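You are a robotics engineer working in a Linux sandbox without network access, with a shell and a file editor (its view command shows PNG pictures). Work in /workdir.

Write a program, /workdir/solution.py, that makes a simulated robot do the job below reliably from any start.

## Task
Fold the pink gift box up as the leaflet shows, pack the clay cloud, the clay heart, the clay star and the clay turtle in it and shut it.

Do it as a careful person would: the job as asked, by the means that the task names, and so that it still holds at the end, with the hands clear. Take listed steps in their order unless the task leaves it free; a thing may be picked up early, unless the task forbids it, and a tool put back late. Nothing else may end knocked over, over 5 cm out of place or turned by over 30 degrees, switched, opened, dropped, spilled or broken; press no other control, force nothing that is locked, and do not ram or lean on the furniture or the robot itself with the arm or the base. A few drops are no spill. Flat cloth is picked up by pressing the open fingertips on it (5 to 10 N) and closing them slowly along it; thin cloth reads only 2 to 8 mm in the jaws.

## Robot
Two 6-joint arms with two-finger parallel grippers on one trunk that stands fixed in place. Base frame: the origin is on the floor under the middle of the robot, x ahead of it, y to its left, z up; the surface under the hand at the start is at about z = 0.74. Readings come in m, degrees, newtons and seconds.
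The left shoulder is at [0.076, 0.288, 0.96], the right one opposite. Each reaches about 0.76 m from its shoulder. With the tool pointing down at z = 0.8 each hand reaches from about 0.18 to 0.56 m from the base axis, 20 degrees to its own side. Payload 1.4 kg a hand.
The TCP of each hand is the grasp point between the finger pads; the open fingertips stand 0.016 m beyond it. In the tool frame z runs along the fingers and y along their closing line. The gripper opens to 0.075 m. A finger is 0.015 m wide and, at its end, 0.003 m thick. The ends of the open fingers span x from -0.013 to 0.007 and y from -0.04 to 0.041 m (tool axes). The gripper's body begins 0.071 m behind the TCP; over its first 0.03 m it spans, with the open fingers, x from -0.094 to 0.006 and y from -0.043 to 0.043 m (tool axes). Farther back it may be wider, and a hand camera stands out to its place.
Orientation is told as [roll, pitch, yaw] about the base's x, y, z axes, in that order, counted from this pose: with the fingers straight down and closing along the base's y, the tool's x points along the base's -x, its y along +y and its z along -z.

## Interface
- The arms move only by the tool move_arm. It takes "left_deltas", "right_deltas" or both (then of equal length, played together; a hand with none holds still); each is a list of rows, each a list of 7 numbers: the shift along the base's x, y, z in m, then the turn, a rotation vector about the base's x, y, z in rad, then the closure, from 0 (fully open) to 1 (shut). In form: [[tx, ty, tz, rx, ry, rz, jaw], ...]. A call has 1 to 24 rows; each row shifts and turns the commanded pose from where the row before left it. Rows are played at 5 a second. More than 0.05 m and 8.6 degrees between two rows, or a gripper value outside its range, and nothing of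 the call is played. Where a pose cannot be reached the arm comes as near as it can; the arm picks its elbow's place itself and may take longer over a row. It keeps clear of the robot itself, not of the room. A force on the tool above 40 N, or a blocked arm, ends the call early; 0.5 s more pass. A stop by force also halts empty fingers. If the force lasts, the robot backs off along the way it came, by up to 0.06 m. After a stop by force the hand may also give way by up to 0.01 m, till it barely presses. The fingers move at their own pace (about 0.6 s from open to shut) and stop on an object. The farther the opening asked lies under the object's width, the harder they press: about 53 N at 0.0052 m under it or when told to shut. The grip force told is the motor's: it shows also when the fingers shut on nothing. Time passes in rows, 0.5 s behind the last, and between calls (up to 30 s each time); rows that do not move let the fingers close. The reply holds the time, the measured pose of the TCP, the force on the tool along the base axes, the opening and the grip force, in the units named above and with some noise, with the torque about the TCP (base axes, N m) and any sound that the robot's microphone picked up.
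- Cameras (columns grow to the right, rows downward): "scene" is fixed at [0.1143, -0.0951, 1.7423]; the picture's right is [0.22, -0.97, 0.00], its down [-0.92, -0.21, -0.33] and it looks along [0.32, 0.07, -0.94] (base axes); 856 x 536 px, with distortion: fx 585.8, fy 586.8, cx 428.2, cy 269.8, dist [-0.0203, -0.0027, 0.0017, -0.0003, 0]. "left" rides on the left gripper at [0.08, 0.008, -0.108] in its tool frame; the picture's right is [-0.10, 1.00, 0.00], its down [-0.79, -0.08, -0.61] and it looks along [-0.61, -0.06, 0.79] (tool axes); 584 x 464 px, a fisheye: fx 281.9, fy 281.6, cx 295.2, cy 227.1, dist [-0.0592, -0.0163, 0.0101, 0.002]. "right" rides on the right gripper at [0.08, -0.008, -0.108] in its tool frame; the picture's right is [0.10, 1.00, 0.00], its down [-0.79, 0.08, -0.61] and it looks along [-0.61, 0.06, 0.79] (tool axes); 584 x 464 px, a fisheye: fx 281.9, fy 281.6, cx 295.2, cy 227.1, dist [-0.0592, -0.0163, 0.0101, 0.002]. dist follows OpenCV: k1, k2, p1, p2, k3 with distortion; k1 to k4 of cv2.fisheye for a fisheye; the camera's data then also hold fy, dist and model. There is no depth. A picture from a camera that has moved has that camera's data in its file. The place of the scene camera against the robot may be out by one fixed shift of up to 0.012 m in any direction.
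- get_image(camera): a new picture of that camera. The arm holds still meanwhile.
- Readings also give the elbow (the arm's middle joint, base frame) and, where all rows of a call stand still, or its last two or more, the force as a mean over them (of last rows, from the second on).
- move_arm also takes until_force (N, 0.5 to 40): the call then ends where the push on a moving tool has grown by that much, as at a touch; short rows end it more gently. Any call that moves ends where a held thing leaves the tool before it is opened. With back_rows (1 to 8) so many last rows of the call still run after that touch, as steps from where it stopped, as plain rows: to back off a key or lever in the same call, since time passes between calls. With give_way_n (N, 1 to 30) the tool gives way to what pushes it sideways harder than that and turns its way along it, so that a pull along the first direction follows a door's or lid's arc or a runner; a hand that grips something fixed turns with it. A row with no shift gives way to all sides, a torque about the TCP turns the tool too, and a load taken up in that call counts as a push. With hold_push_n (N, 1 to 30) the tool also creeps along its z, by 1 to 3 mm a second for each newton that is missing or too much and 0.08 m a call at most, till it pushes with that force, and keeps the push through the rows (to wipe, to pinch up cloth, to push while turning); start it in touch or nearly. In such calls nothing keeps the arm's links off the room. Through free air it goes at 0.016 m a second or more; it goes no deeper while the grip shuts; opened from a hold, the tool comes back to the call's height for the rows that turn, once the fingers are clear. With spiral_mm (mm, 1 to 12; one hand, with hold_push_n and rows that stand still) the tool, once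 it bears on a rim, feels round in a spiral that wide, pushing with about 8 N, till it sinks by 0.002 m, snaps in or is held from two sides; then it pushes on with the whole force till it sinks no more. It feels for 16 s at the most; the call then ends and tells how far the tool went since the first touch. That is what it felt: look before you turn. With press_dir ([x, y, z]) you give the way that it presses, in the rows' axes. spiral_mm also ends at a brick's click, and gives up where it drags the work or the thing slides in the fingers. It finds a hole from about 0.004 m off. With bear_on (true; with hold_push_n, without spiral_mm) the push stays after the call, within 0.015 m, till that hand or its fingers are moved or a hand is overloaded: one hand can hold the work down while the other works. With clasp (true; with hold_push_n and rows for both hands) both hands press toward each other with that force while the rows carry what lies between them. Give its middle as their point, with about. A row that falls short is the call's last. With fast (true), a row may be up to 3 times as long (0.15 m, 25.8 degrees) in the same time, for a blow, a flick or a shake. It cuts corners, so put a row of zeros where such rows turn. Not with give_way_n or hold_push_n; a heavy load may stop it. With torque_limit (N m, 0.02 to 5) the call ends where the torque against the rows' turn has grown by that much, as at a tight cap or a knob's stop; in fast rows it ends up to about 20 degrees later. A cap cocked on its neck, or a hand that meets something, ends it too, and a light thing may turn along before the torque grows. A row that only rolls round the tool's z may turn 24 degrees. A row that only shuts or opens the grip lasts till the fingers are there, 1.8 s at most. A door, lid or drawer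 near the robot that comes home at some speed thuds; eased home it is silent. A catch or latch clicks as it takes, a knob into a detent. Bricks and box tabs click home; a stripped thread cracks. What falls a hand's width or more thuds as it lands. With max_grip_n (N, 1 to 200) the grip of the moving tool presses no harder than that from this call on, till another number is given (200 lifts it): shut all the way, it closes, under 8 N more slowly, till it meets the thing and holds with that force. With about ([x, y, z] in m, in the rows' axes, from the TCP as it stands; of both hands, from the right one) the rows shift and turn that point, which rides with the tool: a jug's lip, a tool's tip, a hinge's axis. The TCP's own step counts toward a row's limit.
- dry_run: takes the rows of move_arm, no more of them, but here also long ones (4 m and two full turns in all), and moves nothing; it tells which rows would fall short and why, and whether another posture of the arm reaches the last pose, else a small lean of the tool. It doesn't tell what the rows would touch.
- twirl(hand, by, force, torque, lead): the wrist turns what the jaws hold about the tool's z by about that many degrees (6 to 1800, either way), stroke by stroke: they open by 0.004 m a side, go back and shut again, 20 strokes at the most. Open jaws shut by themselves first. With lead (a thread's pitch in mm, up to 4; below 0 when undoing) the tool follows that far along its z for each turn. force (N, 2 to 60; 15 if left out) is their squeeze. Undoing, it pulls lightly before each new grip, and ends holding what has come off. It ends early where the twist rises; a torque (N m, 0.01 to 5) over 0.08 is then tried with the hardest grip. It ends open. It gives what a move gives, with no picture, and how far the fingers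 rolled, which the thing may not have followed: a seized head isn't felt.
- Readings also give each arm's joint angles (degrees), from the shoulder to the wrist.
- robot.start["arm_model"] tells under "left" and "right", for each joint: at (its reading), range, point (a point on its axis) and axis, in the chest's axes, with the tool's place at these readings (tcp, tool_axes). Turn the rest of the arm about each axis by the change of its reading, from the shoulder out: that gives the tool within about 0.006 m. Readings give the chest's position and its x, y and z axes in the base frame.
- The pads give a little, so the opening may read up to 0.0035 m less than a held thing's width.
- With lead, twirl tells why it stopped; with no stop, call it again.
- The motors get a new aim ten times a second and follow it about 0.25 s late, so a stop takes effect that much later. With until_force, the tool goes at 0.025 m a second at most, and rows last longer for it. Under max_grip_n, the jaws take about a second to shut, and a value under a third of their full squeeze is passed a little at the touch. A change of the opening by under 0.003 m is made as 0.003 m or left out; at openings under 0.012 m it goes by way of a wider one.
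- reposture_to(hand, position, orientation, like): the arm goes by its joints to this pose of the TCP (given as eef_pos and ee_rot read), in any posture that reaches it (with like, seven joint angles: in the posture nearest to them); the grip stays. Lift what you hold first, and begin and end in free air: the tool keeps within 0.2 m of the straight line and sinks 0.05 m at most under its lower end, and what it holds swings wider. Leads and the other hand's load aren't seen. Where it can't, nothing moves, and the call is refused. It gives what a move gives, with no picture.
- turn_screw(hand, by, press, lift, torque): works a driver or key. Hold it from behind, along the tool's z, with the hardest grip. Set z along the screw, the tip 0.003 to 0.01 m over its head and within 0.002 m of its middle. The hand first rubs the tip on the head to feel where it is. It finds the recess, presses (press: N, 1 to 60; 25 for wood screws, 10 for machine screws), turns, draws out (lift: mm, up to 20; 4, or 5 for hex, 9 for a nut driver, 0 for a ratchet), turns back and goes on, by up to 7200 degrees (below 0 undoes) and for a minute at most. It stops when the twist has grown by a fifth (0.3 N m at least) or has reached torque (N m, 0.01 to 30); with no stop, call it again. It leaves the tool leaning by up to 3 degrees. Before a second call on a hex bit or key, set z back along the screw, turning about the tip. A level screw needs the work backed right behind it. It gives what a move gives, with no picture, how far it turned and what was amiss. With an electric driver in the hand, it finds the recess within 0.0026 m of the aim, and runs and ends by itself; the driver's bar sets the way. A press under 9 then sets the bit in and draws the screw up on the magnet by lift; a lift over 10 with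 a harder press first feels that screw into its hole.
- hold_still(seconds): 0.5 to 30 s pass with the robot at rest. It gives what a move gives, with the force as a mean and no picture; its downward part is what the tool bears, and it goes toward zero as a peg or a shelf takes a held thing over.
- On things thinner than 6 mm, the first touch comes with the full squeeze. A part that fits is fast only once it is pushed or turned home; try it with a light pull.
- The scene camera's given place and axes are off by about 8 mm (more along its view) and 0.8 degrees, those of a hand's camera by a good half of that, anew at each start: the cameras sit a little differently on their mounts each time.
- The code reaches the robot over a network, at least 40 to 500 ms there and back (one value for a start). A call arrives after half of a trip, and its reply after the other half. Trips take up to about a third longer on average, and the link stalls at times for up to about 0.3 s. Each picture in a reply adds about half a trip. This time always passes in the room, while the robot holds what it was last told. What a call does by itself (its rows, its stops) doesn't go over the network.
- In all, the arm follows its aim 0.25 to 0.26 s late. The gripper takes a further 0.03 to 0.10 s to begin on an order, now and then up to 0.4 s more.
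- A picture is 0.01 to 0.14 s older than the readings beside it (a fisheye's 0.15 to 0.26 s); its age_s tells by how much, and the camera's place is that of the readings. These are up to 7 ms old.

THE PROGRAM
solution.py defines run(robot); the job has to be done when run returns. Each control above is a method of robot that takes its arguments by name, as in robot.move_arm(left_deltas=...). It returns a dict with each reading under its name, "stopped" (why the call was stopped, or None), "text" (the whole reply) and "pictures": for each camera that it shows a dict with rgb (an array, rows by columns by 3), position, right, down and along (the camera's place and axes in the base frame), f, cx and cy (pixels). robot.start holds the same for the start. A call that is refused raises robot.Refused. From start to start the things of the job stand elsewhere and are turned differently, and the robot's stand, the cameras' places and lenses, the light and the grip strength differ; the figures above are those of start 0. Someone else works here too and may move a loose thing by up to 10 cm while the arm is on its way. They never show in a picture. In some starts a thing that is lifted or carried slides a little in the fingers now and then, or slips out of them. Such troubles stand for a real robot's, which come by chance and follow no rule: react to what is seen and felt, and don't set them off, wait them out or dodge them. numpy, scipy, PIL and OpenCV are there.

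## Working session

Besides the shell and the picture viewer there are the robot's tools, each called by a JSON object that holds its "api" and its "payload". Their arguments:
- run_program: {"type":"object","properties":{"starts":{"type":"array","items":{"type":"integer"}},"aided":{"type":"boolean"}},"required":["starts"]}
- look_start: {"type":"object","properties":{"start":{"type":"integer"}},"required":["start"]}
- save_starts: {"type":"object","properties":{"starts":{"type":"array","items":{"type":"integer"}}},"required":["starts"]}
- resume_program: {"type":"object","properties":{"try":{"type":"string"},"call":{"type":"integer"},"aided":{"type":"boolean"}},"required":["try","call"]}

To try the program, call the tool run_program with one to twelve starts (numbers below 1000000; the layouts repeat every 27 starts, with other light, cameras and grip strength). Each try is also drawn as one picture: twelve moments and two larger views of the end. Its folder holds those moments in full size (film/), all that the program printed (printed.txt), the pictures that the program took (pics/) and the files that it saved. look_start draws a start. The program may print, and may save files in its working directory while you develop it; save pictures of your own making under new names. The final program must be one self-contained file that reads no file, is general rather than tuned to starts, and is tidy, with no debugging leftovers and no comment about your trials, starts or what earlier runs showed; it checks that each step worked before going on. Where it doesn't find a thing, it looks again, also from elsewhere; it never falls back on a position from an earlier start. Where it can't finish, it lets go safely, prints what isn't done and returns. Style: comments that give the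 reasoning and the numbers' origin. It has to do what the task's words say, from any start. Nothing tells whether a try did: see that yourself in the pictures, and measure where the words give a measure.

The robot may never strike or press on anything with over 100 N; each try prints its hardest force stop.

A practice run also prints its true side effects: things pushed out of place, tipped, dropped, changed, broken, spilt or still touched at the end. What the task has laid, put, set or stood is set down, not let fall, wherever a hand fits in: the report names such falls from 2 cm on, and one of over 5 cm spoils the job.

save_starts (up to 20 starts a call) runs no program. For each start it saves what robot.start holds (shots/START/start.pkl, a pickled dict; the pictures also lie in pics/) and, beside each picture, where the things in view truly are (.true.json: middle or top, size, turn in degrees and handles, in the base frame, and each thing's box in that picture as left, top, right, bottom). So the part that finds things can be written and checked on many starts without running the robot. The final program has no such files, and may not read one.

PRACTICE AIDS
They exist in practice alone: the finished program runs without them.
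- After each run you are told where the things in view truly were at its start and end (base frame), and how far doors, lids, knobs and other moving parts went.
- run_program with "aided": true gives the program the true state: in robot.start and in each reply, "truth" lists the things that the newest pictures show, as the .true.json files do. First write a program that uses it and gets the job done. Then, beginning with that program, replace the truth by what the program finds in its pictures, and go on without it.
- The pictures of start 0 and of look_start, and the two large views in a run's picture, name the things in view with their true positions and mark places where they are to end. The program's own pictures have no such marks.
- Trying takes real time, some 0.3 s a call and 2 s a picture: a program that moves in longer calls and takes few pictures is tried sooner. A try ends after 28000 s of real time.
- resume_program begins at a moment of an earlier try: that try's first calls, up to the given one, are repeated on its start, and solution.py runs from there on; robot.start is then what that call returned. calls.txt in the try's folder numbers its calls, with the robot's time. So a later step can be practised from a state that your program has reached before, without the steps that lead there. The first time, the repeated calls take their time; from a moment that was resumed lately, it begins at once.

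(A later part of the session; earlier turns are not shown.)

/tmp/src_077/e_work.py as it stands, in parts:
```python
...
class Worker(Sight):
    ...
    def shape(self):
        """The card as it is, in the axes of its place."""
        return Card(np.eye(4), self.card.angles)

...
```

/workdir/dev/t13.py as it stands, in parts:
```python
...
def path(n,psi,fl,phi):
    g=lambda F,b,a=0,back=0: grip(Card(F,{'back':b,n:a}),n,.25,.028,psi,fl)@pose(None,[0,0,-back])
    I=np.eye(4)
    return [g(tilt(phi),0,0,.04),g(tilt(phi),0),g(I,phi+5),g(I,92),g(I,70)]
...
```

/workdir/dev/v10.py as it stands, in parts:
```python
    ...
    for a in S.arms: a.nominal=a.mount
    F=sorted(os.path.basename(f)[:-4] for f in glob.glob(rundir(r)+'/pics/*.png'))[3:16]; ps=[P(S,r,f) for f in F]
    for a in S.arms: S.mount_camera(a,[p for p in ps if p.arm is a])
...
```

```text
truly, at the start (base frame, m): pink gift box middle [0.364, -0.062, 0.741], turned -93.0 degrees; clay cloud middle [0.415, 0.217, 0.749], turned 173.0 degrees; pink gift box inside top [0.365, -0.062, 0.743], turned -93.0 degrees; clay heart middle [0.53, 0.111, 0.749], turned 108.0 degrees; clay star middle [0.685, -0.208, 0.749], turned 128.0 degrees; clay turtle middle [0.528, -0.243, 0.749], turned 2.0 degrees; pink gift box right side middle [0.358, -0.164, 0.741], turned to -0.0 degrees (shut 90.0, open 0.0); pink gift box left side middle [0.37, 0.04, 0.741], turned to -0.0 degrees (shut 90.0, open 0.0); pink gift box left front ear middle [0.263, 0.047, 0.741], turned to -0.0 degrees (shut 90.0, open 0.0); pink gift box right front ear middle [0.25, -0.157, 0.741], turned to -0.0 degrees (shut 90.0, open 0.0); pink gift box right back ear middle [0.464, -0.17, 0.741], turned to 0.0 degrees (shut 90.0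, open 0.0); pink gift box front wall middle [0.257, -0.055, 0.741], turned to -0.0 degrees (shut 90.0, open 0.0); pink gift box left back ear middle [0.476, 0.034, 0.741], turned to 0.0 degrees (shut 90.0, open 0.0); pink gift box wall top middle [0.228, -0.054, 0.741], turned to -0.0 degrees (shut 90.0, open 0.0); pink gift box inner wall middle [0.199, -0.052, 0.741], turned to 0.0 degrees (shut 90.0, open 0.0); pink gift box back wall middle [0.471, -0.068, 0.741], turned to -0.0 degrees (shut 90.0, open 0.0)
truly, at the end (base frame, m): pink gift box middle [0.425, 0.053, 0.741], turned 6.0 degrees; pink gift box left back ear middle [0.369, 0.126, 0.767], turned to 89.4 degrees (shut 90.0, open 0.0); pink gift box back wall middle [0.417, 0.135, 0.767], turned to 87.5 degrees (shut 90.0, open 0.0); pink gift box left lid wing middle [0.354, 0.049, 0.773], turned to 92.7 degrees (shut 90.0, open 0.0); pink gift box left side middle [0.349, 0.045, 0.767], turned to 89.5 degrees (shut 90.0, open 0.0); pink gift box lid middle [0.424, 0.06, 0.792], turned to 92.5 degrees (shut 90.0, open 0.0); pink gift box wall top middle [0.433, -0.025, 0.793], turned to 87.5 degrees (shut 90.0, open 0.0); pink gift box right side middle [0.501, 0.06, 0.767], turned to 90.2 degrees (shut 90.0, open 0.0); pink gift box front wall middle [0.433, -0.029, 0.767], turned to 89.4 degrees (shut 90.0, open 0.0); pink gift box inner wall middle [0.432, -0.022, 0.768], turned to 91.7 degrees (shut 90.0, open 0.0); pink gift box lid flap middle [0.432, -0.017, 0.771], turned to 87.2 degrees (shut 90.0, open 0.0)
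truly, parts that move: pink gift box right side turns from 90 (shut) to 0 (open) degrees: -0 at the start, -0.1 to 148.5 on the way, 90.2 at the end; pink gift box left side turns from 90 (shut) to 0 (open) degrees: -0 at the start, -0 to 142.1 on the way, 89.5 at the end; pink gift box left front ear turns from 90 (shut) to 0 (open) degrees: -0 at the start, -16.5 to 142.1 on the way, 89.6 at the end; pink gift box right front ear turns from 90 (shut) to 0 (open) degrees: -0 at the start, -27.8 to 142 on the way, 89.6 at the end; pink gift box right back ear turns from 90 (shut) to 0 (open) degrees: 0 at the start, -28.1 to 144.4 on the way, 89.5 at the end; pink gift box front wall turns from 90 (shut) to 0 (open) degrees: -0 at the start, -1.9 to 91.2 on the way, 89.4 at the end; pink gift box left back ear turns from 90 (shut) to 0 (open) degrees: 0 at the start, -16.5 to 151.3 on the way, 89.4 at the end; pink gift box wall top turns from 90 (shut) to 0 (open) degrees: -0 at the start, -0 to 96.2 on the way, 87.5 at the end
The box is folded, packed and shut.

start 199: the program ran to its end; ended at 1379 s after 644 calls; force stops 0; side effects: none; picture: runs/077_start199/film.png
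truly, at the start (base frame, m): pink gift box middle [0.394, -0.111, 0.741], turned -95.0 degrees; clay cloud middle [0.327, 0.147, 0.749], turned 72.0 degrees; pink gift box inside top [0.396, -0.111, 0.743], turned -95.0 degrees; clay heart middle [0.469, 0.308, 0.749], turned 124.0 degrees; clay star middle [0.545, -0.301, 0.749], turned -6.0 degrees; clay turtle middle [0.653, -0.307, 0.749], turned 171.0 degrees; pink gift box left front ear middle [0.297, 0.001, 0.741], turned to -0.0 degrees (shut 90.0, open 0.0); pink gift box left side middle [0.404, -0.009, 0.741], turned to -0.0 degrees (shut 90.0, open 0.0); pink gift box wall top middle [0.259, -0.098, 0.741], turned to -0.0 degrees (shut 90.0, open 0.0); pink gift box inner wall middle [0.23, -0.095, 0.741], turned to 0.0 degrees (shut 90.0, open 0.0); pink gift box front wall middle [0.287, -0.1, 0.741], turned to -0.0 degrees (shut 90.0, open 0.0); pink gift box left back ear middle [0.51, -0.019, 0.741], turned to 0.0 degrees (shut 90.0, open 0.0); pink gift box right front ear middle [0.278, -0.202, 0.741], turned to -0.0 degrees (shut 90.0, open 0.0); pink gift box back wall middle [0.501, -0.121, 0.741], turned to -0.0 degrees (shut 90.0, open 0.0); pink gift box right side middle [0.385, -0.212, 0.741], turned to -0.0 degrees (shut 90.0, open 0.0); pink gift box left lid wing middle [0.614, -0.039, 0.741], turned to 0.0 degrees (shut 90.0, open 0.0)
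truly, at the end (base frame, m): pink gift box wall top middle [0.44, -0.099, 0.793], turned to 82.8 degrees (shut 90.0, open 0.0); pink gift box left back ear middle [0.377, 0.053, 0.767], turned to 89.4 degrees (shut 90.0, open 0.0); pink gift box front wall middle [0.44, -0.102, 0.767], turned to 89.5 degrees (shut 90.0, open 0.0); pink gift box inner wall middle [0.439, -0.095, 0.768], turned to 96.3 degrees (shut 90.0, open 0.0); pink gift box back wall middle [0.425, 0.062, 0.767], turned to 87.6 degrees (shut 90.0, open 0.0); pink gift box lid flap middle [0.439, -0.09, 0.77], turned to 86.7 degrees (shut 90.0, open 0.0); pink gift box left side middle [0.356, -0.027, 0.767], turned to 89.7 degrees (shut 90.0, open 0.0); pink gift box left lid wing middle [0.361, -0.023, 0.772], turned to 92.8 degrees (shut 90.0, open 0.0); pink gift box lid middle [0.432, -0.013, 0.792], turned to 93.0 degrees (shut 90.0, open 0.0); box leaflet middle [0.692, 0.314, 0.873], turned -93.0 degrees
truly, parts that move: pink gift box left front ear turns from 90 (shut) to 0 (open) degrees: -0 at the start, -21 to 141 on the way, 89.6 at the end; pink gift box left side turns from 90 (shut) to 0 (open) degrees: -0 at the start, -0 to 143.8 on the way, 89.7 at the end; pink gift box wall top turns from 90 (shut) to 0 (open) degrees: -0 at the start, -0 to 97.4 on the way, 82.8 at the end; pink gift box inner wall turns from 90 (shut) to 0 (open) degrees: 0 at the start, 0 to 108.7 on the way, 96.3 at the end; pink gift box front wall turns from 90 (shut) to 0 (open) degrees: -0 at the start, -4.7 to 92.7 on the way, 89.5 at the end; pink gift box left back ear turns from 90 (shut) to 0 (open) degrees: 0 at the start, -20.9 to 149.3 on the way, 89.4 at the end; pink gift box right front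 ear turns from 90 (shut) to 0 (open) degrees: -0 at the start, -24.7 to 141 on the way, 89.6 at the end; pink gift box back wall turns from 90 (shut) to 0 (open) degrees: -0 at the start, -0.4 to 90.5 on the way, 87.6 at the end
Trouble in rolling the front over: the left hand cannot reach that far
The box is folded, packed and shut.

start 200: the program ran to its end; ended at 1664 s after 734 calls; force stops 1, the hardest at 40 N; side effects: none; picture: runs/077_start200/film.png
truly, at the start (base frame, m): pink gift box middle [0.322, -0.081, 0.741], turned -82.0 degrees; clay cloud middle [0.437, 0.138, 0.749], turned -151.0 degrees; pink gift box inside top [0.324, -0.08, 0.743], turned -82.0 degrees; clay heart middle [0.405, 0.301, 0.749], turned 158.0 degrees; clay star middle [0.625, -0.194, 0.749], turned 111.0 degrees; clay turtle middle [0.697, -0.259, 0.749], turned 144.0 degrees; pink gift box right side middle [0.337, -0.182, 0.741], turned to -0.0 degrees (shut 90.0, open 0.0); pink gift box left side middle [0.307, 0.02, 0.741], turned to -0.0 degrees (shut 90.0, open 0.0); pink gift box right back ear middle [0.442, -0.166, 0.741], turned to 0.0 degrees (shut 90.0, open 0.0); pink gift box right front ear middle [0.23, -0.197, 0.741], turned to -0.0 degrees (shut 90.0, open 0.0); pink gift box left back ear middle [0.413, 0.036, 0.741], turned to 0.0 degrees (shut 90.0, open 0.0); pink gift box left front ear middle [0.201, 0.005, 0.741], turned to -0.0 degrees (shut 90.0, open 0.0); pink gift box back wall middle [0.428, -0.065, 0.741], turned to -0.0 degrees (shut 90.0, open 0.0); pink gift box front wall middle [0.216, -0.096, 0.741], turned to -0.0 degrees (shut 90.0, open 0.0); pink gift box wall top middle [0.187, -0.1, 0.741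], turned to -0.0 degrees (shut 90.0, open 0.0); pink gift box inner wall middle [0.159, -0.104, 0.741], turned to 0.0 degrees (shut 90.0, open 0.0)
truly, at the end (base frame, m): pink gift box wall top middle [0.358, -0.145, 0.793], turned to 86.2 degrees (shut 90.0, open 0.0); pink gift box front wall middle [0.357, -0.148, 0.767], turned to 89.5 degrees (shut 90.0, open 0.0); pink gift box inner wall middle [0.359, -0.141, 0.768], turned to 93.0 degrees (shut 90.0, open 0.0); pink gift box lid flap middle [0.36, -0.137, 0.771], turned to 87.1 degrees (shut 90.0, open 0.0); pink gift box left side middle [0.301, -0.051, 0.767], turned to 90.3 degrees (shut 90.0, open 0.0); pink gift box left lid wing middle [0.307, -0.048, 0.773], turned to 92.2 degrees (shut 90.0, open 0.0); pink gift box lid middle [0.377, -0.061, 0.792], turned to 92.6 degrees (shut 90.0, open 0.0); pink gift box right side middle [0.451, -0.086, 0.767], turned to 89.5 degrees (shut 90.0, open 0.0); pink gift box left back ear middle [0.347, 0.019, 0.767], turned to 89.5 degrees (shut 90.0, open 0.0); pink gift box back wall middle [0.395, 0.012, 0.767], turned to 87.5 degrees (shut 90.0, open 0.0); box leaflet middle [0.653, 0.297, 0.873], turned -94.0 degrees
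truly, parts that move: pink gift box right side turns from 90 (shut) to 0 (open) degrees: -0 at the start, -0.3 to 147.7 on the way, 89.5 at the end; pink gift box left side turns from 90 (shut) to 0 (open) degrees: -0 at the start, -0 to 148.4 on the way, 90.3 at the end; pink gift box right back ear turns from 90 (shut) to 0 (open) degrees: 0 at the start, -26.7 to 145.5 on the way, 89.4 at the end; pink gift box right front ear turns from 90 (shut) to 0 (open) degrees: -0 at the start, -26.4 to 142 on the way, 89.6 at the end; pink gift box left back ear turns from 90 (shut) to 0 (open) degrees: 0 at the start, -27.8 to 150.3 on the way, 89.5 at the end; pink gift box left front ear turns from 90 (shut) to 0 (open) degrees: -0 at the start, -27.8 to 142 on the way, 89.6 at the end; pink gift box back wall turns from 90 (shut) to 0 (open) degrees: -0 at the start, -1.4 to 90.5 on the way, 87.5 at the end; pink gift box front wall turns from 90 (shut) to 0 (open) degrees: -0 at the start, -4.5 to 91.4 on the way, 89.5 at the end
Trouble in putting the star aside: stopped in row 1 (right hand): the force on the tool passed its limit at 40 N (the readings are from after the stop); the commanded pose is now the measured one
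Trouble in packing the heart: stopped in row 3 (left hand): the held thing left the tool; the commanded pose is now the measured one
The box is folded, packed and shut.
```

```bash
cd /workdir; cmp solution.py old/solution_077.py && echo same; wc -l solution.py; ls runs | tail -20; ls runs/077_start189 runs/077_start189/pics | head -100
```

```text
same
2751 solution.py
076_start139
076_start140
076_start143
076_start150
076_start154
076_start156
076_start166
076_start183
077_start189
077_start190
077_start191
077_start192
077_start193
077_start194
077_start195
077_start196
077_start197
077_start198
077_start199
077_start200
runs/077_start189:
calls.txt
film
film.png
pics
printed.txt
solution.py

runs/077_start189/pics:
000_left.json
000_left.png
000_right.json
000_right.png
000_scene.json
000_scene.png
003_scene.json
003_scene.png
006_left.json
006_left.png
010_left.json
010_left.png
014_left.json
014_left.png
017_left.json
017_left.png
021_left.json
021_left.png
025_left.json
025_left.png
030_right.json
030_right.png
034_right.json
034_right.png
038_right.json
038_right.png
041_right.json
041_right.png
045_right.json
045_right.png
049_right.json
049_right.png
054_left.json
054_left.png
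069_left.json
069_left.png
074_left.json
074_left.png
093_left.json
093_left.png
098_right.json
098_right.png
106_right.json
106_right.png
109_right.json
109_right.png
126_right.json
126_right.png
131_left.json
131_left.png
144_left.json
144_left.png
148_right.json
148_right.png
162_right.json
162_right.png
167_left.json
167_left.png
182_left.json
182_left.png
192_left.json
192_left.png
195_right.json
195_right.png
202_scene.json
202_scene.png
205_left.json
205_left.png
209_right.json
209_right.png
216_right.json
216_right.png
219_left.json
219_left.png
255_left.json
255_left.png
282_left.json
282_left.png
288_right.json
288_right.png
302_right.json
302_right.png
313_left.json
313_left.png
324_right.json
324_right.png
330_left.json
330_left.png
342_left.json
342_left.png
355_left.json
```

```bash
cd /workdir; cat runs/077_start189/printed.txt; ls runs/077_start189/film; ls runs/077_start189/pics | tail -40; tail -5 runs/077_start189/calls.txt
```

```text
The box is folded, packed and shut.
00_0s.png
01_47s.png
02_108s.png
03_159s.png
04_251s.png
05_380s.png
06_591s.png
07_773s.png
08_955s.png
09_1116s.png
10_1381s.png
11_1563s.png
589_left.json
589_left.png
602_right.json
602_right.png
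608_left.json
608_left.png
621_left.json
621_left.png
629_left.json
629_left.png
640_left.json
640_left.png
647_left.json
647_left.png
657_left.json
657_left.png
672_left.json
672_left.png
677_left.json
677_left.png
692_left.json
692_left.png
695_left.json
695_left.png
711_left.json
711_left.png
715_left.json
715_left.png
729_left.json
729_left.png
734_right.json
734_right.png
740_left.json
740_left.png
764_scene.json
764_scene.png
767_left.json
767_left.png
771_right.json
771_right.png
708 1552.3 s hold_still
709 1552.4 s get_image
710 1555.1 s move_arm
711 1562.2 s move_arm
712 1563.2 s move_arm
```

View /workdir/runs/077_start189/film.png

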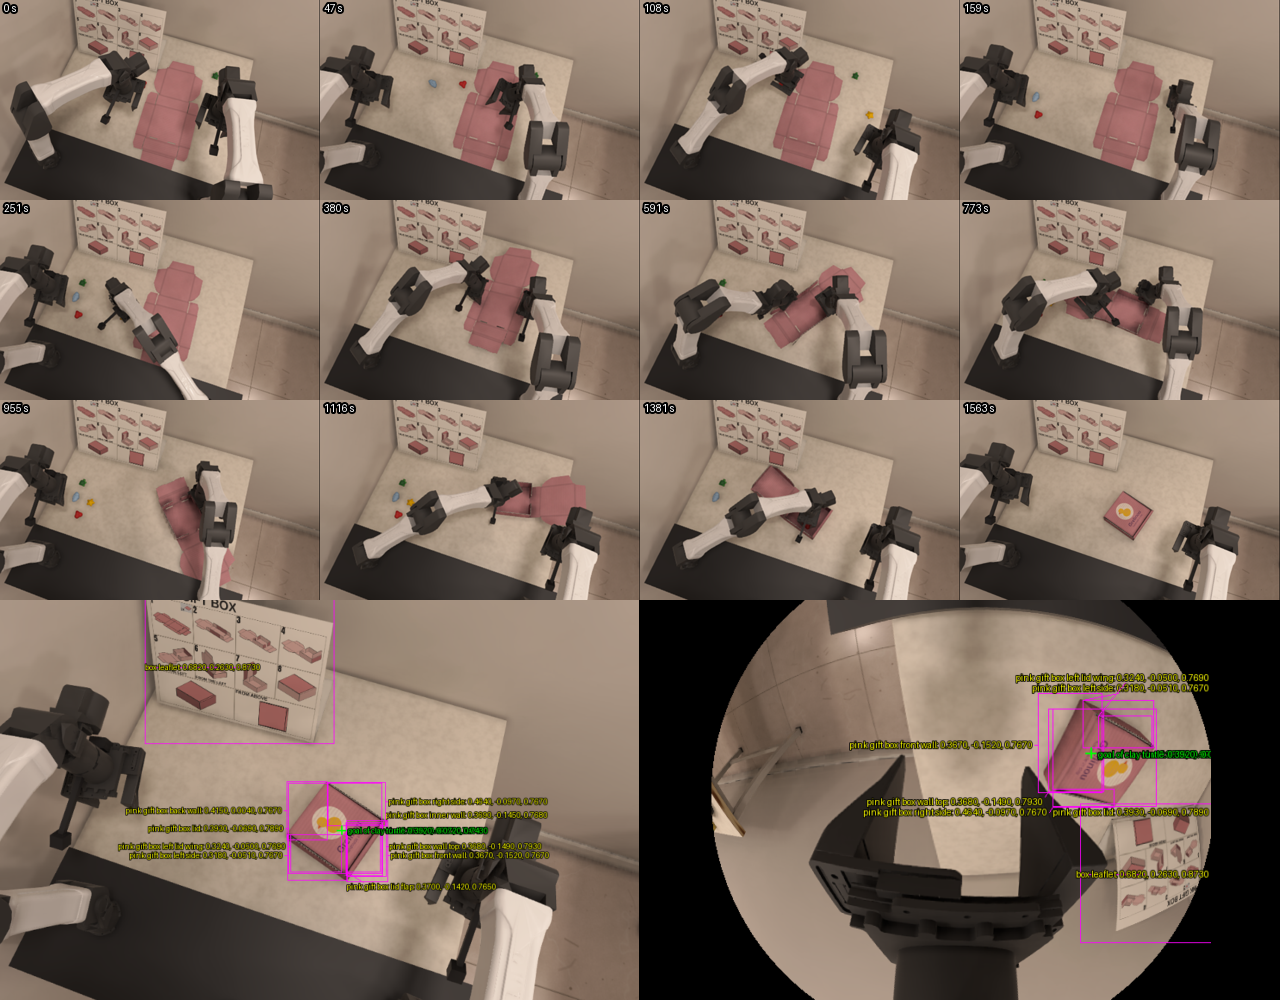

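```bash
cd /workdir; cat > /tmp/inside.py <<'E'
import sys,glob,os,cv2,numpy as np
run=sys.argv[1]
tiles=[]
def score(im):
    hsv=cv2.cvtColor(im,cv2.COLOR_BGR2HSV); H,S,V=[hsv[...,i].astype(int) for i in range(3)]
    pink=(((H>160)|(H<8))&(S>50)&(S<150)&(V>50)).astype(np.uint8)
    pink=cv2.morphologyEx(pink,cv2.MORPH_OPEN,np.ones((5,5),np.uint8))
    n,l,st,_=cv2.connectedComponentsWithStats(pink)
    if n<2: return 0,None
    k=1+np.argmax(st[1:,4]); pts=np.argwhere(l==k)[:,::-1].astype(np.int32)
    hull=np.zeros(pink.shape,np.uint8); cv2.fillConvexPoly(hull,cv2.convexHull(pts),1)
    g=((H>40)&(H<90)&(S>70)&(V>25))&(hull>0); b=((H>92)&(H<135)&(S>25)&(V>60))&(hull>0); y=((H>14)&(H<35)&(S>150)&(V>70))&(hull>0); r=(((H>170)|(H<6))&(S>175)&(V>50))&(hull>0)
    c=[int(m.sum()) for m in (g,b,y,r)]
    return min(c),st[k]
for d in sorted(glob.glob(f'runs/{run}_start*')):
    fs=sorted(glob.glob(d+'/pics/*.png'),key=lambda f:int(os.path.basename(f).split('_')[0]))
    fs=fs[int(len(fs)*.6):]
    best=None
    for f in fs:
        im=cv2.imread(f); s,st=score(im)
        if best is None or s>best[0]: best=(s,f,st)
    im=cv2.imread(best[1]); x,y,w,h,_=best[2]
    im=im[max(0,y-10):y+h+10,max(0,x-10):x+w+10]
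    k=min(320/im.shape[1],280/im.shape[0]); im=cv2.resize(im,None,fx=k,fy=k)
    t=np.zeros((300,320,3),np.uint8); t[20:20+im.shape[0],:im.shape[1]]=im[:280,:320]
    cv2.putText(t,d.split('start')[1]+' '+os.path.basename(best[1])+' /'+os.path.basename(fs[-1])[:4],(2,14),0,.5,(255,255,255),1)
    tiles.append(t)
while len(tiles)%4: tiles.append(np.zeros_like(tiles[0]))
cv2.imwrite(f'/tmp/inside_{run}.png',np.vstack([np.hstack(tiles[i:i+4]) for i in range(0,len(tiles),4)]))
E
python3 /tmp/inside.py 077
```

```text
(no output)
```

View /tmp/inside_077.png

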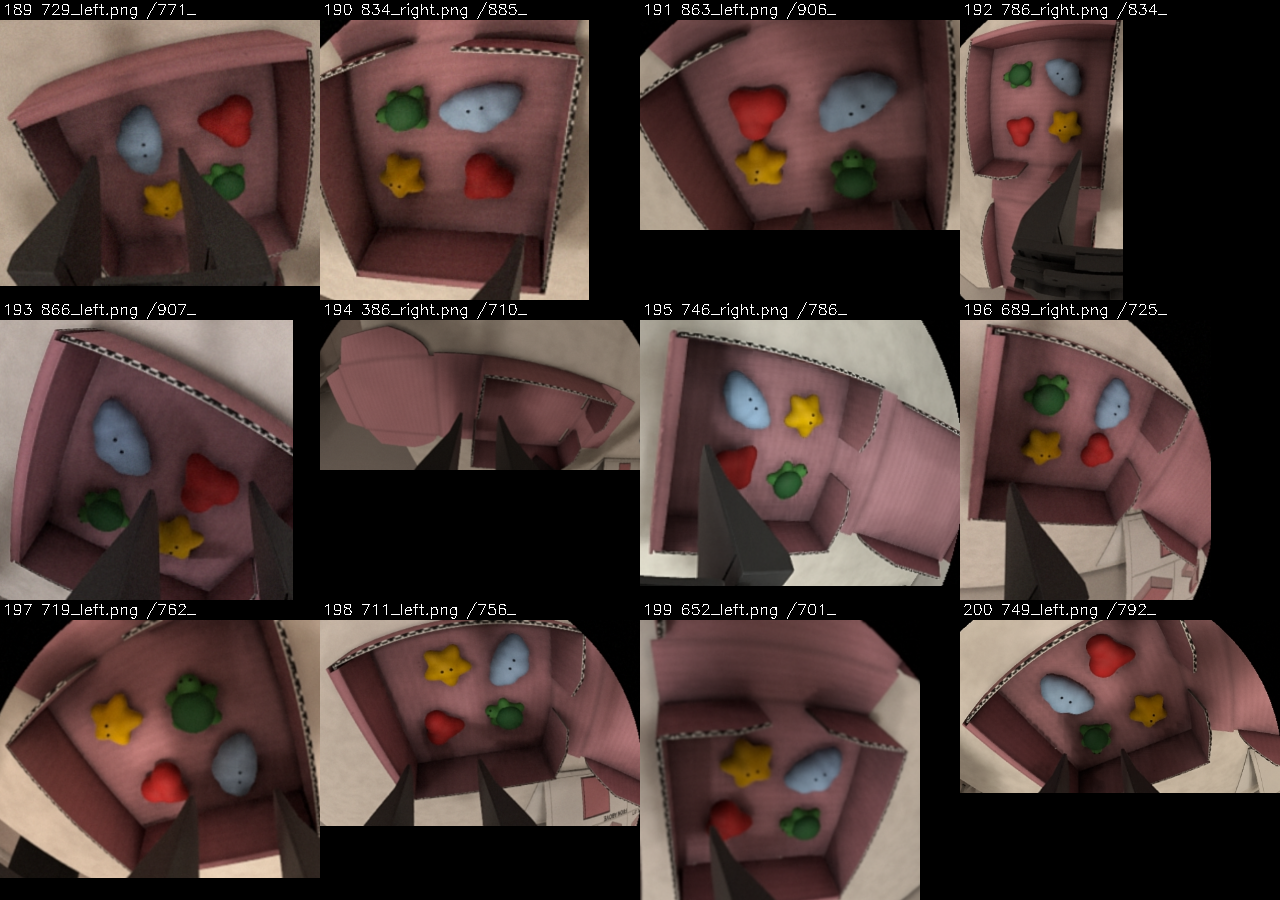

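```bash
cd /workdir; python3 - <<'E'
import glob,os,cv2,numpy as np
fs=sorted(glob.glob('runs/077_start194/pics/*.png'),key=lambda f:int(os.path.basename(f).split('_')[0]))[-12:]
T=[]
for f in fs:
    im=cv2.resize(cv2.imread(f),(320,250)); cv2.putText(im,os.path.basename(f),(2,14),0,.5,(255,255,255),1); T.append(im)
cv2.imwrite('/tmp/l194.png',np.vstack([np.hstack(T[i:i+4]) for i in range(0,12,4)]))
T=[]
for d in sorted(glob.glob('runs/077_start*')):
    f=sorted(glob.glob(d+'/film/*.png'))[-1]
    im=cv2.resize(cv2.imread(f),(400,250)); cv2.putText(im,d[-3:],(2,14),0,.5,(255,255,255),1); T.append(im)
cv2.imwrite('/tmp/ends.png',np.vstack([np.hstack(T[i:i+3]) for i in range(0,12,3)]))
E
```

```text
(no output)
```

View /tmp/l194.png

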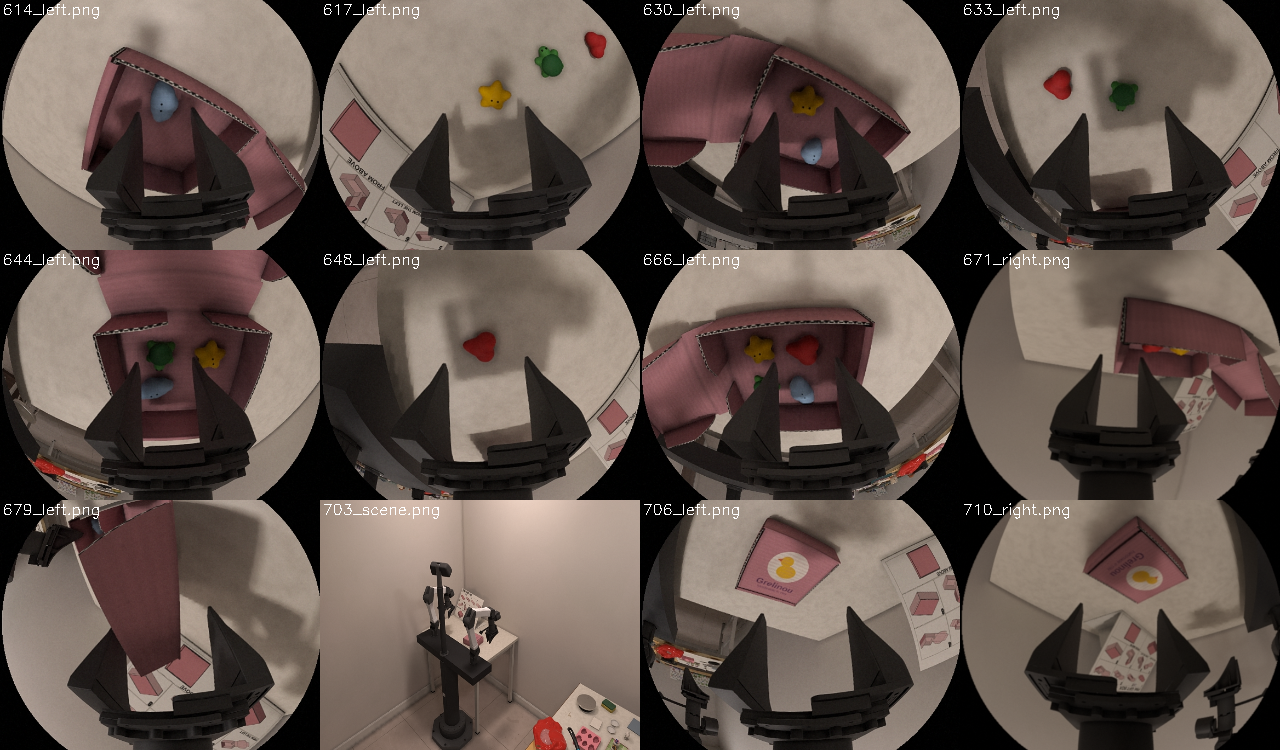

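View /tmp/ends.png

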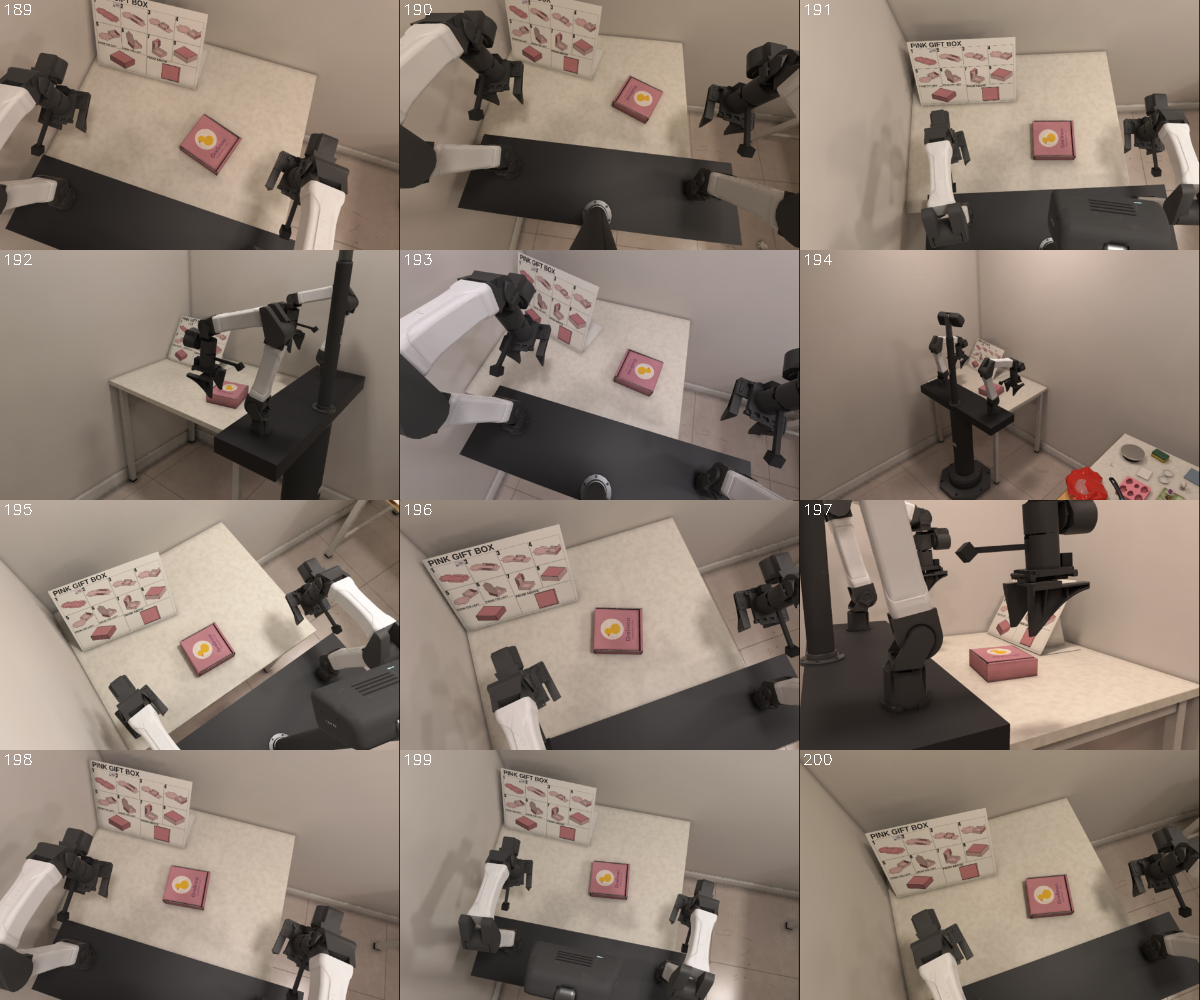

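{"api": "run_program", "payload": {"starts": [201,202,203,204,205,206,207,208,209,210,211,212]}}

```text
start 201: the program ran to its end; ended at 1573 s after 669 calls; force stops 0; side effects: none; picture: runs/078_start201/film.png
truly, at the start (base frame, m): pink gift box middle [0.406, -0.143, 0.741], turned -85.0 degrees; clay cloud middle [0.368, 0.254, 0.749], turned 153.0 degrees; pink gift box inside top [0.408, -0.143, 0.743], turned -85.0 degrees; clay heart middle [0.412, 0.124, 0.749], turned 179.0 degrees; clay star middle [0.576, -0.316, 0.749], turned 61.0 degrees; clay turtle middle [0.459, -0.327, 0.749], turned 26.0 degrees; pink gift box left front ear middle [0.291, -0.05, 0.741], turned to -0.0 degrees (shut 90.0, open 0.0); pink gift box left side middle [0.398, -0.041, 0.741], turned to -0.0 degrees (shut 90.0, open 0.0); pink gift box wall top middle [0.27, -0.154, 0.741], turned to -0.0 degrees (shut 90.0, open 0.0); pink gift box front wall middle [0.299, -0.152, 0.741], turned to -0.0 degrees (shut 90.0, open 0.0); pink gift box inner wall middle [0.242, -0.156, 0.741], turned to 0.0 degrees (shut 90.0, open 0.0); pink gift box left back ear middle [0.504, -0.033, 0.741], turned to 0.0 degrees (shut 90.0, open 0.0); pink gift box right front ear middle [0.307, -0.253, 0.741], turned to -0.0 degrees (shut 90.0, open 0.0); pink gift box back wall middle [0.513, -0.134, 0.741], turned to -0.0 degrees (shut 90.0, open 0.0); pink gift box right side middle [0.414, -0.245, 0.741], turned to -0.0 degrees (shut 90.0, open 0.0); pink gift box left lid wing middle [0.61, -0.034, 0.741], turned to 0.0 degrees (shut 90.0, open 0.0)
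truly, at the end (base frame, m): pink gift box middle [0.38, -0.082, 0.741], turned -13.0 degrees; pink gift box inside top [0.38, -0.08, 0.743], turned -13.0 degrees; pink gift box wall top middle [0.362, -0.159, 0.793], turned to 85.9 degrees (shut 90.0, open 0.0); pink gift box front wall middle [0.362, -0.162, 0.767], turned to 89.5 degrees (shut 90.0, open 0.0); pink gift box inner wall middle [0.363, -0.155, 0.768], turned to 93.3 degrees (shut 90.0, open 0.0); pink gift box lid flap middle [0.364, -0.15, 0.767], turned to 85.6 degrees (shut 90.0, open 0.0); pink gift box left side middle [0.305, -0.065, 0.767], turned to 89.6 degrees (shut 90.0, open 0.0); pink gift box left lid wing middle [0.311, -0.062, 0.77], turned to 92.1 degrees (shut 90.0, open 0.0); pink gift box lid middle [0.381, -0.075, 0.79], turned to 94.2 degrees (shut 90.0, open 0.0); pink gift box right side middle [0.454, -0.099, 0.767], turned to 90.3 degrees (shut 90.0, open 0.0); pink gift box left back ear middle [0.35, 0.005, 0.767], turned to 89.5 degrees (shut 90.0, open 0.0); pink gift box back wall middle [0.398, -0.001, 0.767], turned to 87.6 degrees (shut 90.0, open 0.0); box leaflet middle [0.636, 0.275, 0.873], turned -84.0 degrees
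truly, parts that move: pink gift box left front ear turns from 90 (shut) to 0 (open) degrees: -0 at the start, -23.3 to 142.9 on the way, 89.6 at the end; pink gift box left side turns from 90 (shut) to 0 (open) degrees: -0 at the start, -0 to 144.6 on the way, 89.6 at the end; pink gift box wall top turns from 90 (shut) to 0 (open) degrees: -0 at the start, -0 to 97.3 on the way, 85.9 at the end; pink gift box front wall turns from 90 (shut) to 0 (open) degrees: -0 at the start, -1.3 to 91.4 on the way, 89.5 at the end; pink gift box inner wall turns from 90 (shut) to 0 (open) degrees: 0 at the start, 0 to 110.3 on the way, 93.3 at the end; pink gift box left back ear turns from 90 (shut) to 0 (open) degrees: 0 at the start, -23.3 to 150.3 on the way, 89.5 at the end; pink gift box right front ear turns from 90 (shut) to 0 (open) degrees: -0 at the start, -20.5 to 142.1 on the way, 89.6 at the end; pink gift box back wall turns from 90 (shut) to 0 (open) degrees: -0 at the start, -1.5 to 90.5 on the way, 87.6 at the end
The box is folded, packed and shut.

start 202: the program ran to its end; ended at 1480 s after 665 calls; force stops 0; side effects: none; picture: runs/078_start202/film.png
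truly, at the start (base frame, m): pink gift box middle [0.378, -0.087, 0.741], turned -105.0 degrees; clay cloud middle [0.455, 0.301, 0.749], turned -113.0 degrees; pink gift box inside top [0.38, -0.088, 0.743], turned -105.0 degrees; clay heart middle [0.412, 0.19, 0.749], turned -172.0 degrees; clay star middle [0.486, -0.284, 0.749], turned 160.0 degrees; clay turtle middle [0.418, -0.284, 0.749], turned 179.0 degrees; pink gift box right side middle [0.352, -0.186, 0.741], turned to -0.0 degrees (shut 90.0, open 0.0); pink gift box left front ear middle [0.3, 0.039, 0.741], turned to -0.0 degrees (shut 90.0, open 0.0); pink gift box right front ear middle [0.248, -0.158, 0.741], turned to -0.0 degrees (shut 90.0, open 0.0); pink gift box right back ear middle [0.455, -0.213, 0.741], turned to 0.0 degrees (shut 90.0, open 0.0); pink gift box front wall middle [0.274, -0.06, 0.741], turned to -0.0 degrees (shut 90.0, open 0.0); pink gift box inner wall middle [0.219, -0.045, 0.741], turned to 0.0 degrees (shut 90.0, open 0.0); pink gift box wall top middle [0.247, -0.052, 0.741], turned to -0.0 degrees (shut 90.0, open 0.0); pink gift box back wall middle [0.482, -0.115, 0.741], turned to -0.0 degrees (shut 90.0, open 0.0); pink gift box left side middle [0.404, 0.012, 0.741], turned to -0.0 degrees (shut 90.0, open 0.0); pink gift box right lid wing middle [0.56, -0.23, 0.741], turned to 0.0 degrees (shut 90.0, open 0.0)
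truly, at the end (base frame, m): pink gift box wall top middle [0.364, -0.114, 0.793], turned to 85.3 degrees (shut 90.0, open 0.0); pink gift box front wall middle [0.364, -0.118, 0.767], turned to 89.5 degrees (shut 90.0, open 0.0); pink gift box lid flap middle [0.365, -0.106, 0.773], turned to 87.6 degrees (shut 90.0, open 0.0); pink gift box inner wall middle [0.365, -0.111, 0.768], turned to 93.8 degrees (shut 90.0, open 0.0); pink gift box left back ear middle [0.323, 0.044, 0.767], turned to 89.4 degrees (shut 90.0, open 0.0); pink gift box back wall middle [0.371, 0.047, 0.767], turned to 87.5 degrees (shut 90.0, open 0.0); pink gift box left lid wing middle [0.296, -0.029, 0.774], turned to 88.8 degrees (shut 90.0, open 0.0); pink gift box left side middle [0.291, -0.033, 0.767], turned to 89.5 degrees (shut 90.0, open 0.0); pink gift box lid middle [0.368, -0.029, 0.793], turned to 92.0 degrees (shut 90.0, open 0.0); box leaflet middle [0.639, 0.324, 0.873], turned -99.0 degrees; pink gift box right side middle [0.444, -0.039, 0.767], turned to 89.5 degrees (shut 90.0, open 0.0)
truly, parts that move: pink gift box right side turns from 90 (shut) to 0 (open) degrees: -0 at the start, -0.8 to 147.2 on the way, 89.5 at the end; pink gift box left front ear turns from 90 (shut) to 0 (open) degrees: -0 at the start, -26.5 to 141.5 on the way, 89.6 at the end; pink gift box right front ear turns from 90 (shut) to 0 (open) degrees: -0 at the start, -25.1 to 142.6 on the way, 89.6 at the end; pink gift box right back ear turns from 90 (shut) to 0 (open) degrees: 0 at the start, -25.4 to 142.8 on the way, 89.4 at the end; pink gift box front wall turns from 90 (shut) to 0 (open) degrees: -0 at the start, -3.2 to 91.7 on the way, 89.5 at the end; pink gift box inner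 wall turns from 90 (shut) to 0 (open) degrees: 0 at the start, 0 to 111.9 on the way, 93.8 at the end; pink gift box wall top turns from 90 (shut) to 0 (open) degrees: -0 at the start, -0 to 97.3 on the way, 85.3 at the end; pink gift box back wall turns from 90 (shut) to 0 (open) degrees: -0 at the start, -0.8 to 90.5 on the way, 87.5 at the end
The box is folded, packed and shut.

start 203: the program ran to its end; ended at 1546 s after 731 calls; force stops 0; side effects: none; picture: runs/078_start203/film.png
truly, at the start (base frame, m): pink gift box middle [0.396, -0.045, 0.741], turned -121.0 degrees; clay cloud middle [0.522, 0.106, 0.749], turned 26.0 degrees; pink gift box inside top [0.398, -0.046, 0.743], turned -121.0 degrees; clay heart middle [0.409, 0.23, 0.749], turned 1.0 degrees; clay star middle [0.632, -0.314, 0.749], turned 129.0 degrees; clay turtle middle [0.765, -0.162, 0.749], turned -39.0 degrees; pink gift box right side middle [0.344, -0.132, 0.741], turned to -0.0 degrees (shut 90.0, open 0.0); pink gift box right front ear middle [0.252, -0.076, 0.741], turned to -0.0 degrees (shut 90.0, open 0.0); pink gift box inner wall middle [0.256, 0.04, 0.741], turned to 0.0 degrees (shut 90.0, open 0.0); pink gift box wall top middle [0.28, 0.026, 0.741], turned to -0.0 degrees (shut 90.0, open 0.0); pink gift box left front ear middle [0.357, 0.098, 0.741], turned to -0.0 degrees (shut 90.0, open 0.0); pink gift box right back ear middle [0.435, -0.187, 0.741], turned to 0.0 degrees (shut 90.0, open 0.0); pink gift box front wall middle [0.305, 0.011, 0.741], turned to -0.0 degrees (shut 90.0, open 0.0); pink gift box back wall middle [0.488, -0.101, 0.741], turned to -0.0 degrees (shut 90.0, open 0.0); pink gift box left side middle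 [0.449, 0.042, 0.741], turned to -0.0 degrees (shut 90.0, open 0.0); pink gift box right lid wing middle [0.531, -0.234, 0.741], turned to 0.0 degrees (shut 90.0, open 0.0)
truly, at the end (base frame, m): pink gift box middle [0.458, 0.032, 0.741], turned 9.0 degrees; pink gift box back wall middle [0.445, 0.114, 0.767], turned to 87.5 degrees (shut 90.0, open 0.0); pink gift box left lid wing middle [0.387, 0.024, 0.773], turned to 92.3 degrees (shut 90.0, open 0.0); pink gift box left side middle [0.383, 0.02, 0.767], turned to 89.6 degrees (shut 90.0, open 0.0); pink gift box lid middle [0.457, 0.039, 0.793], turned to 92.0 degrees (shut 90.0, open 0.0); pink gift box left front ear middle [0.424, -0.053, 0.767], turned to 89.6 degrees (shut 90.0, open 0.0); pink gift box wall top middle [0.471, -0.046, 0.793], turned to 82.0 degrees (shut 90.0, open 0.0); pink gift box right side middle [0.534, 0.044, 0.767], turned to 89.6 degrees (shut 90.0, open 0.0); pink gift box front wall middle [0.471, -0.049, 0.767], turned to 89.5 degrees (shut 90.0, open 0.0); pink gift box inner wall middle [0.47, -0.042, 0.768], turned to 97.1 degrees (shut 90.0, open 0.0); pink gift box lid flap middle [0.469, -0.037, 0.773], turned to 87.6 degrees (shut 90.0, open 0.0); box leaflet middle [0.707, 0.248, 0.873], turned -102.0 degrees
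truly, parts that move: pink gift box right side turns from 90 (shut) to 0 (open) degrees: -0 at the start, -0 to 147 on the way, 89.6 at the end; pink gift box right front ear turns from 90 (shut) to 0 (open) degrees: -0 at the start, -24.5 to 140.9 on the way, 89.6 at the end; pink gift box inner wall turns from 90 (shut) to 0 (open) degrees: 0 at the start, 0 to 110.7 on the way, 97.1 at the end; pink gift box wall top turns from 90 (shut) to 0 (open) degrees: -0 at the start, -0 to 97.2 on the way, 82 at the end; pink gift box left front ear turns from 90 (shut) to 0 (open) degrees: -0 at the start, -27.8 to 141.5 on the way, 89.6 at the end; pink gift box right back ear turns from 90 (shut) to 0 (open) degrees: 0 at the start, -24.8 to 151.9 on the way, 89.4 at the end; pink gift box front wall turns from 90 (shut) to 0 (open) degrees: -0 at the start, -3.7 to 91.6 on the way, 89.5 at the end; pink gift box back wall turns from 90 (shut) to 0 (open) degrees: -0 at the start, -1.2 to 90.5 on the way, 87.5 at the end
Trouble in rolling the front over: the left hand cannot reach that far
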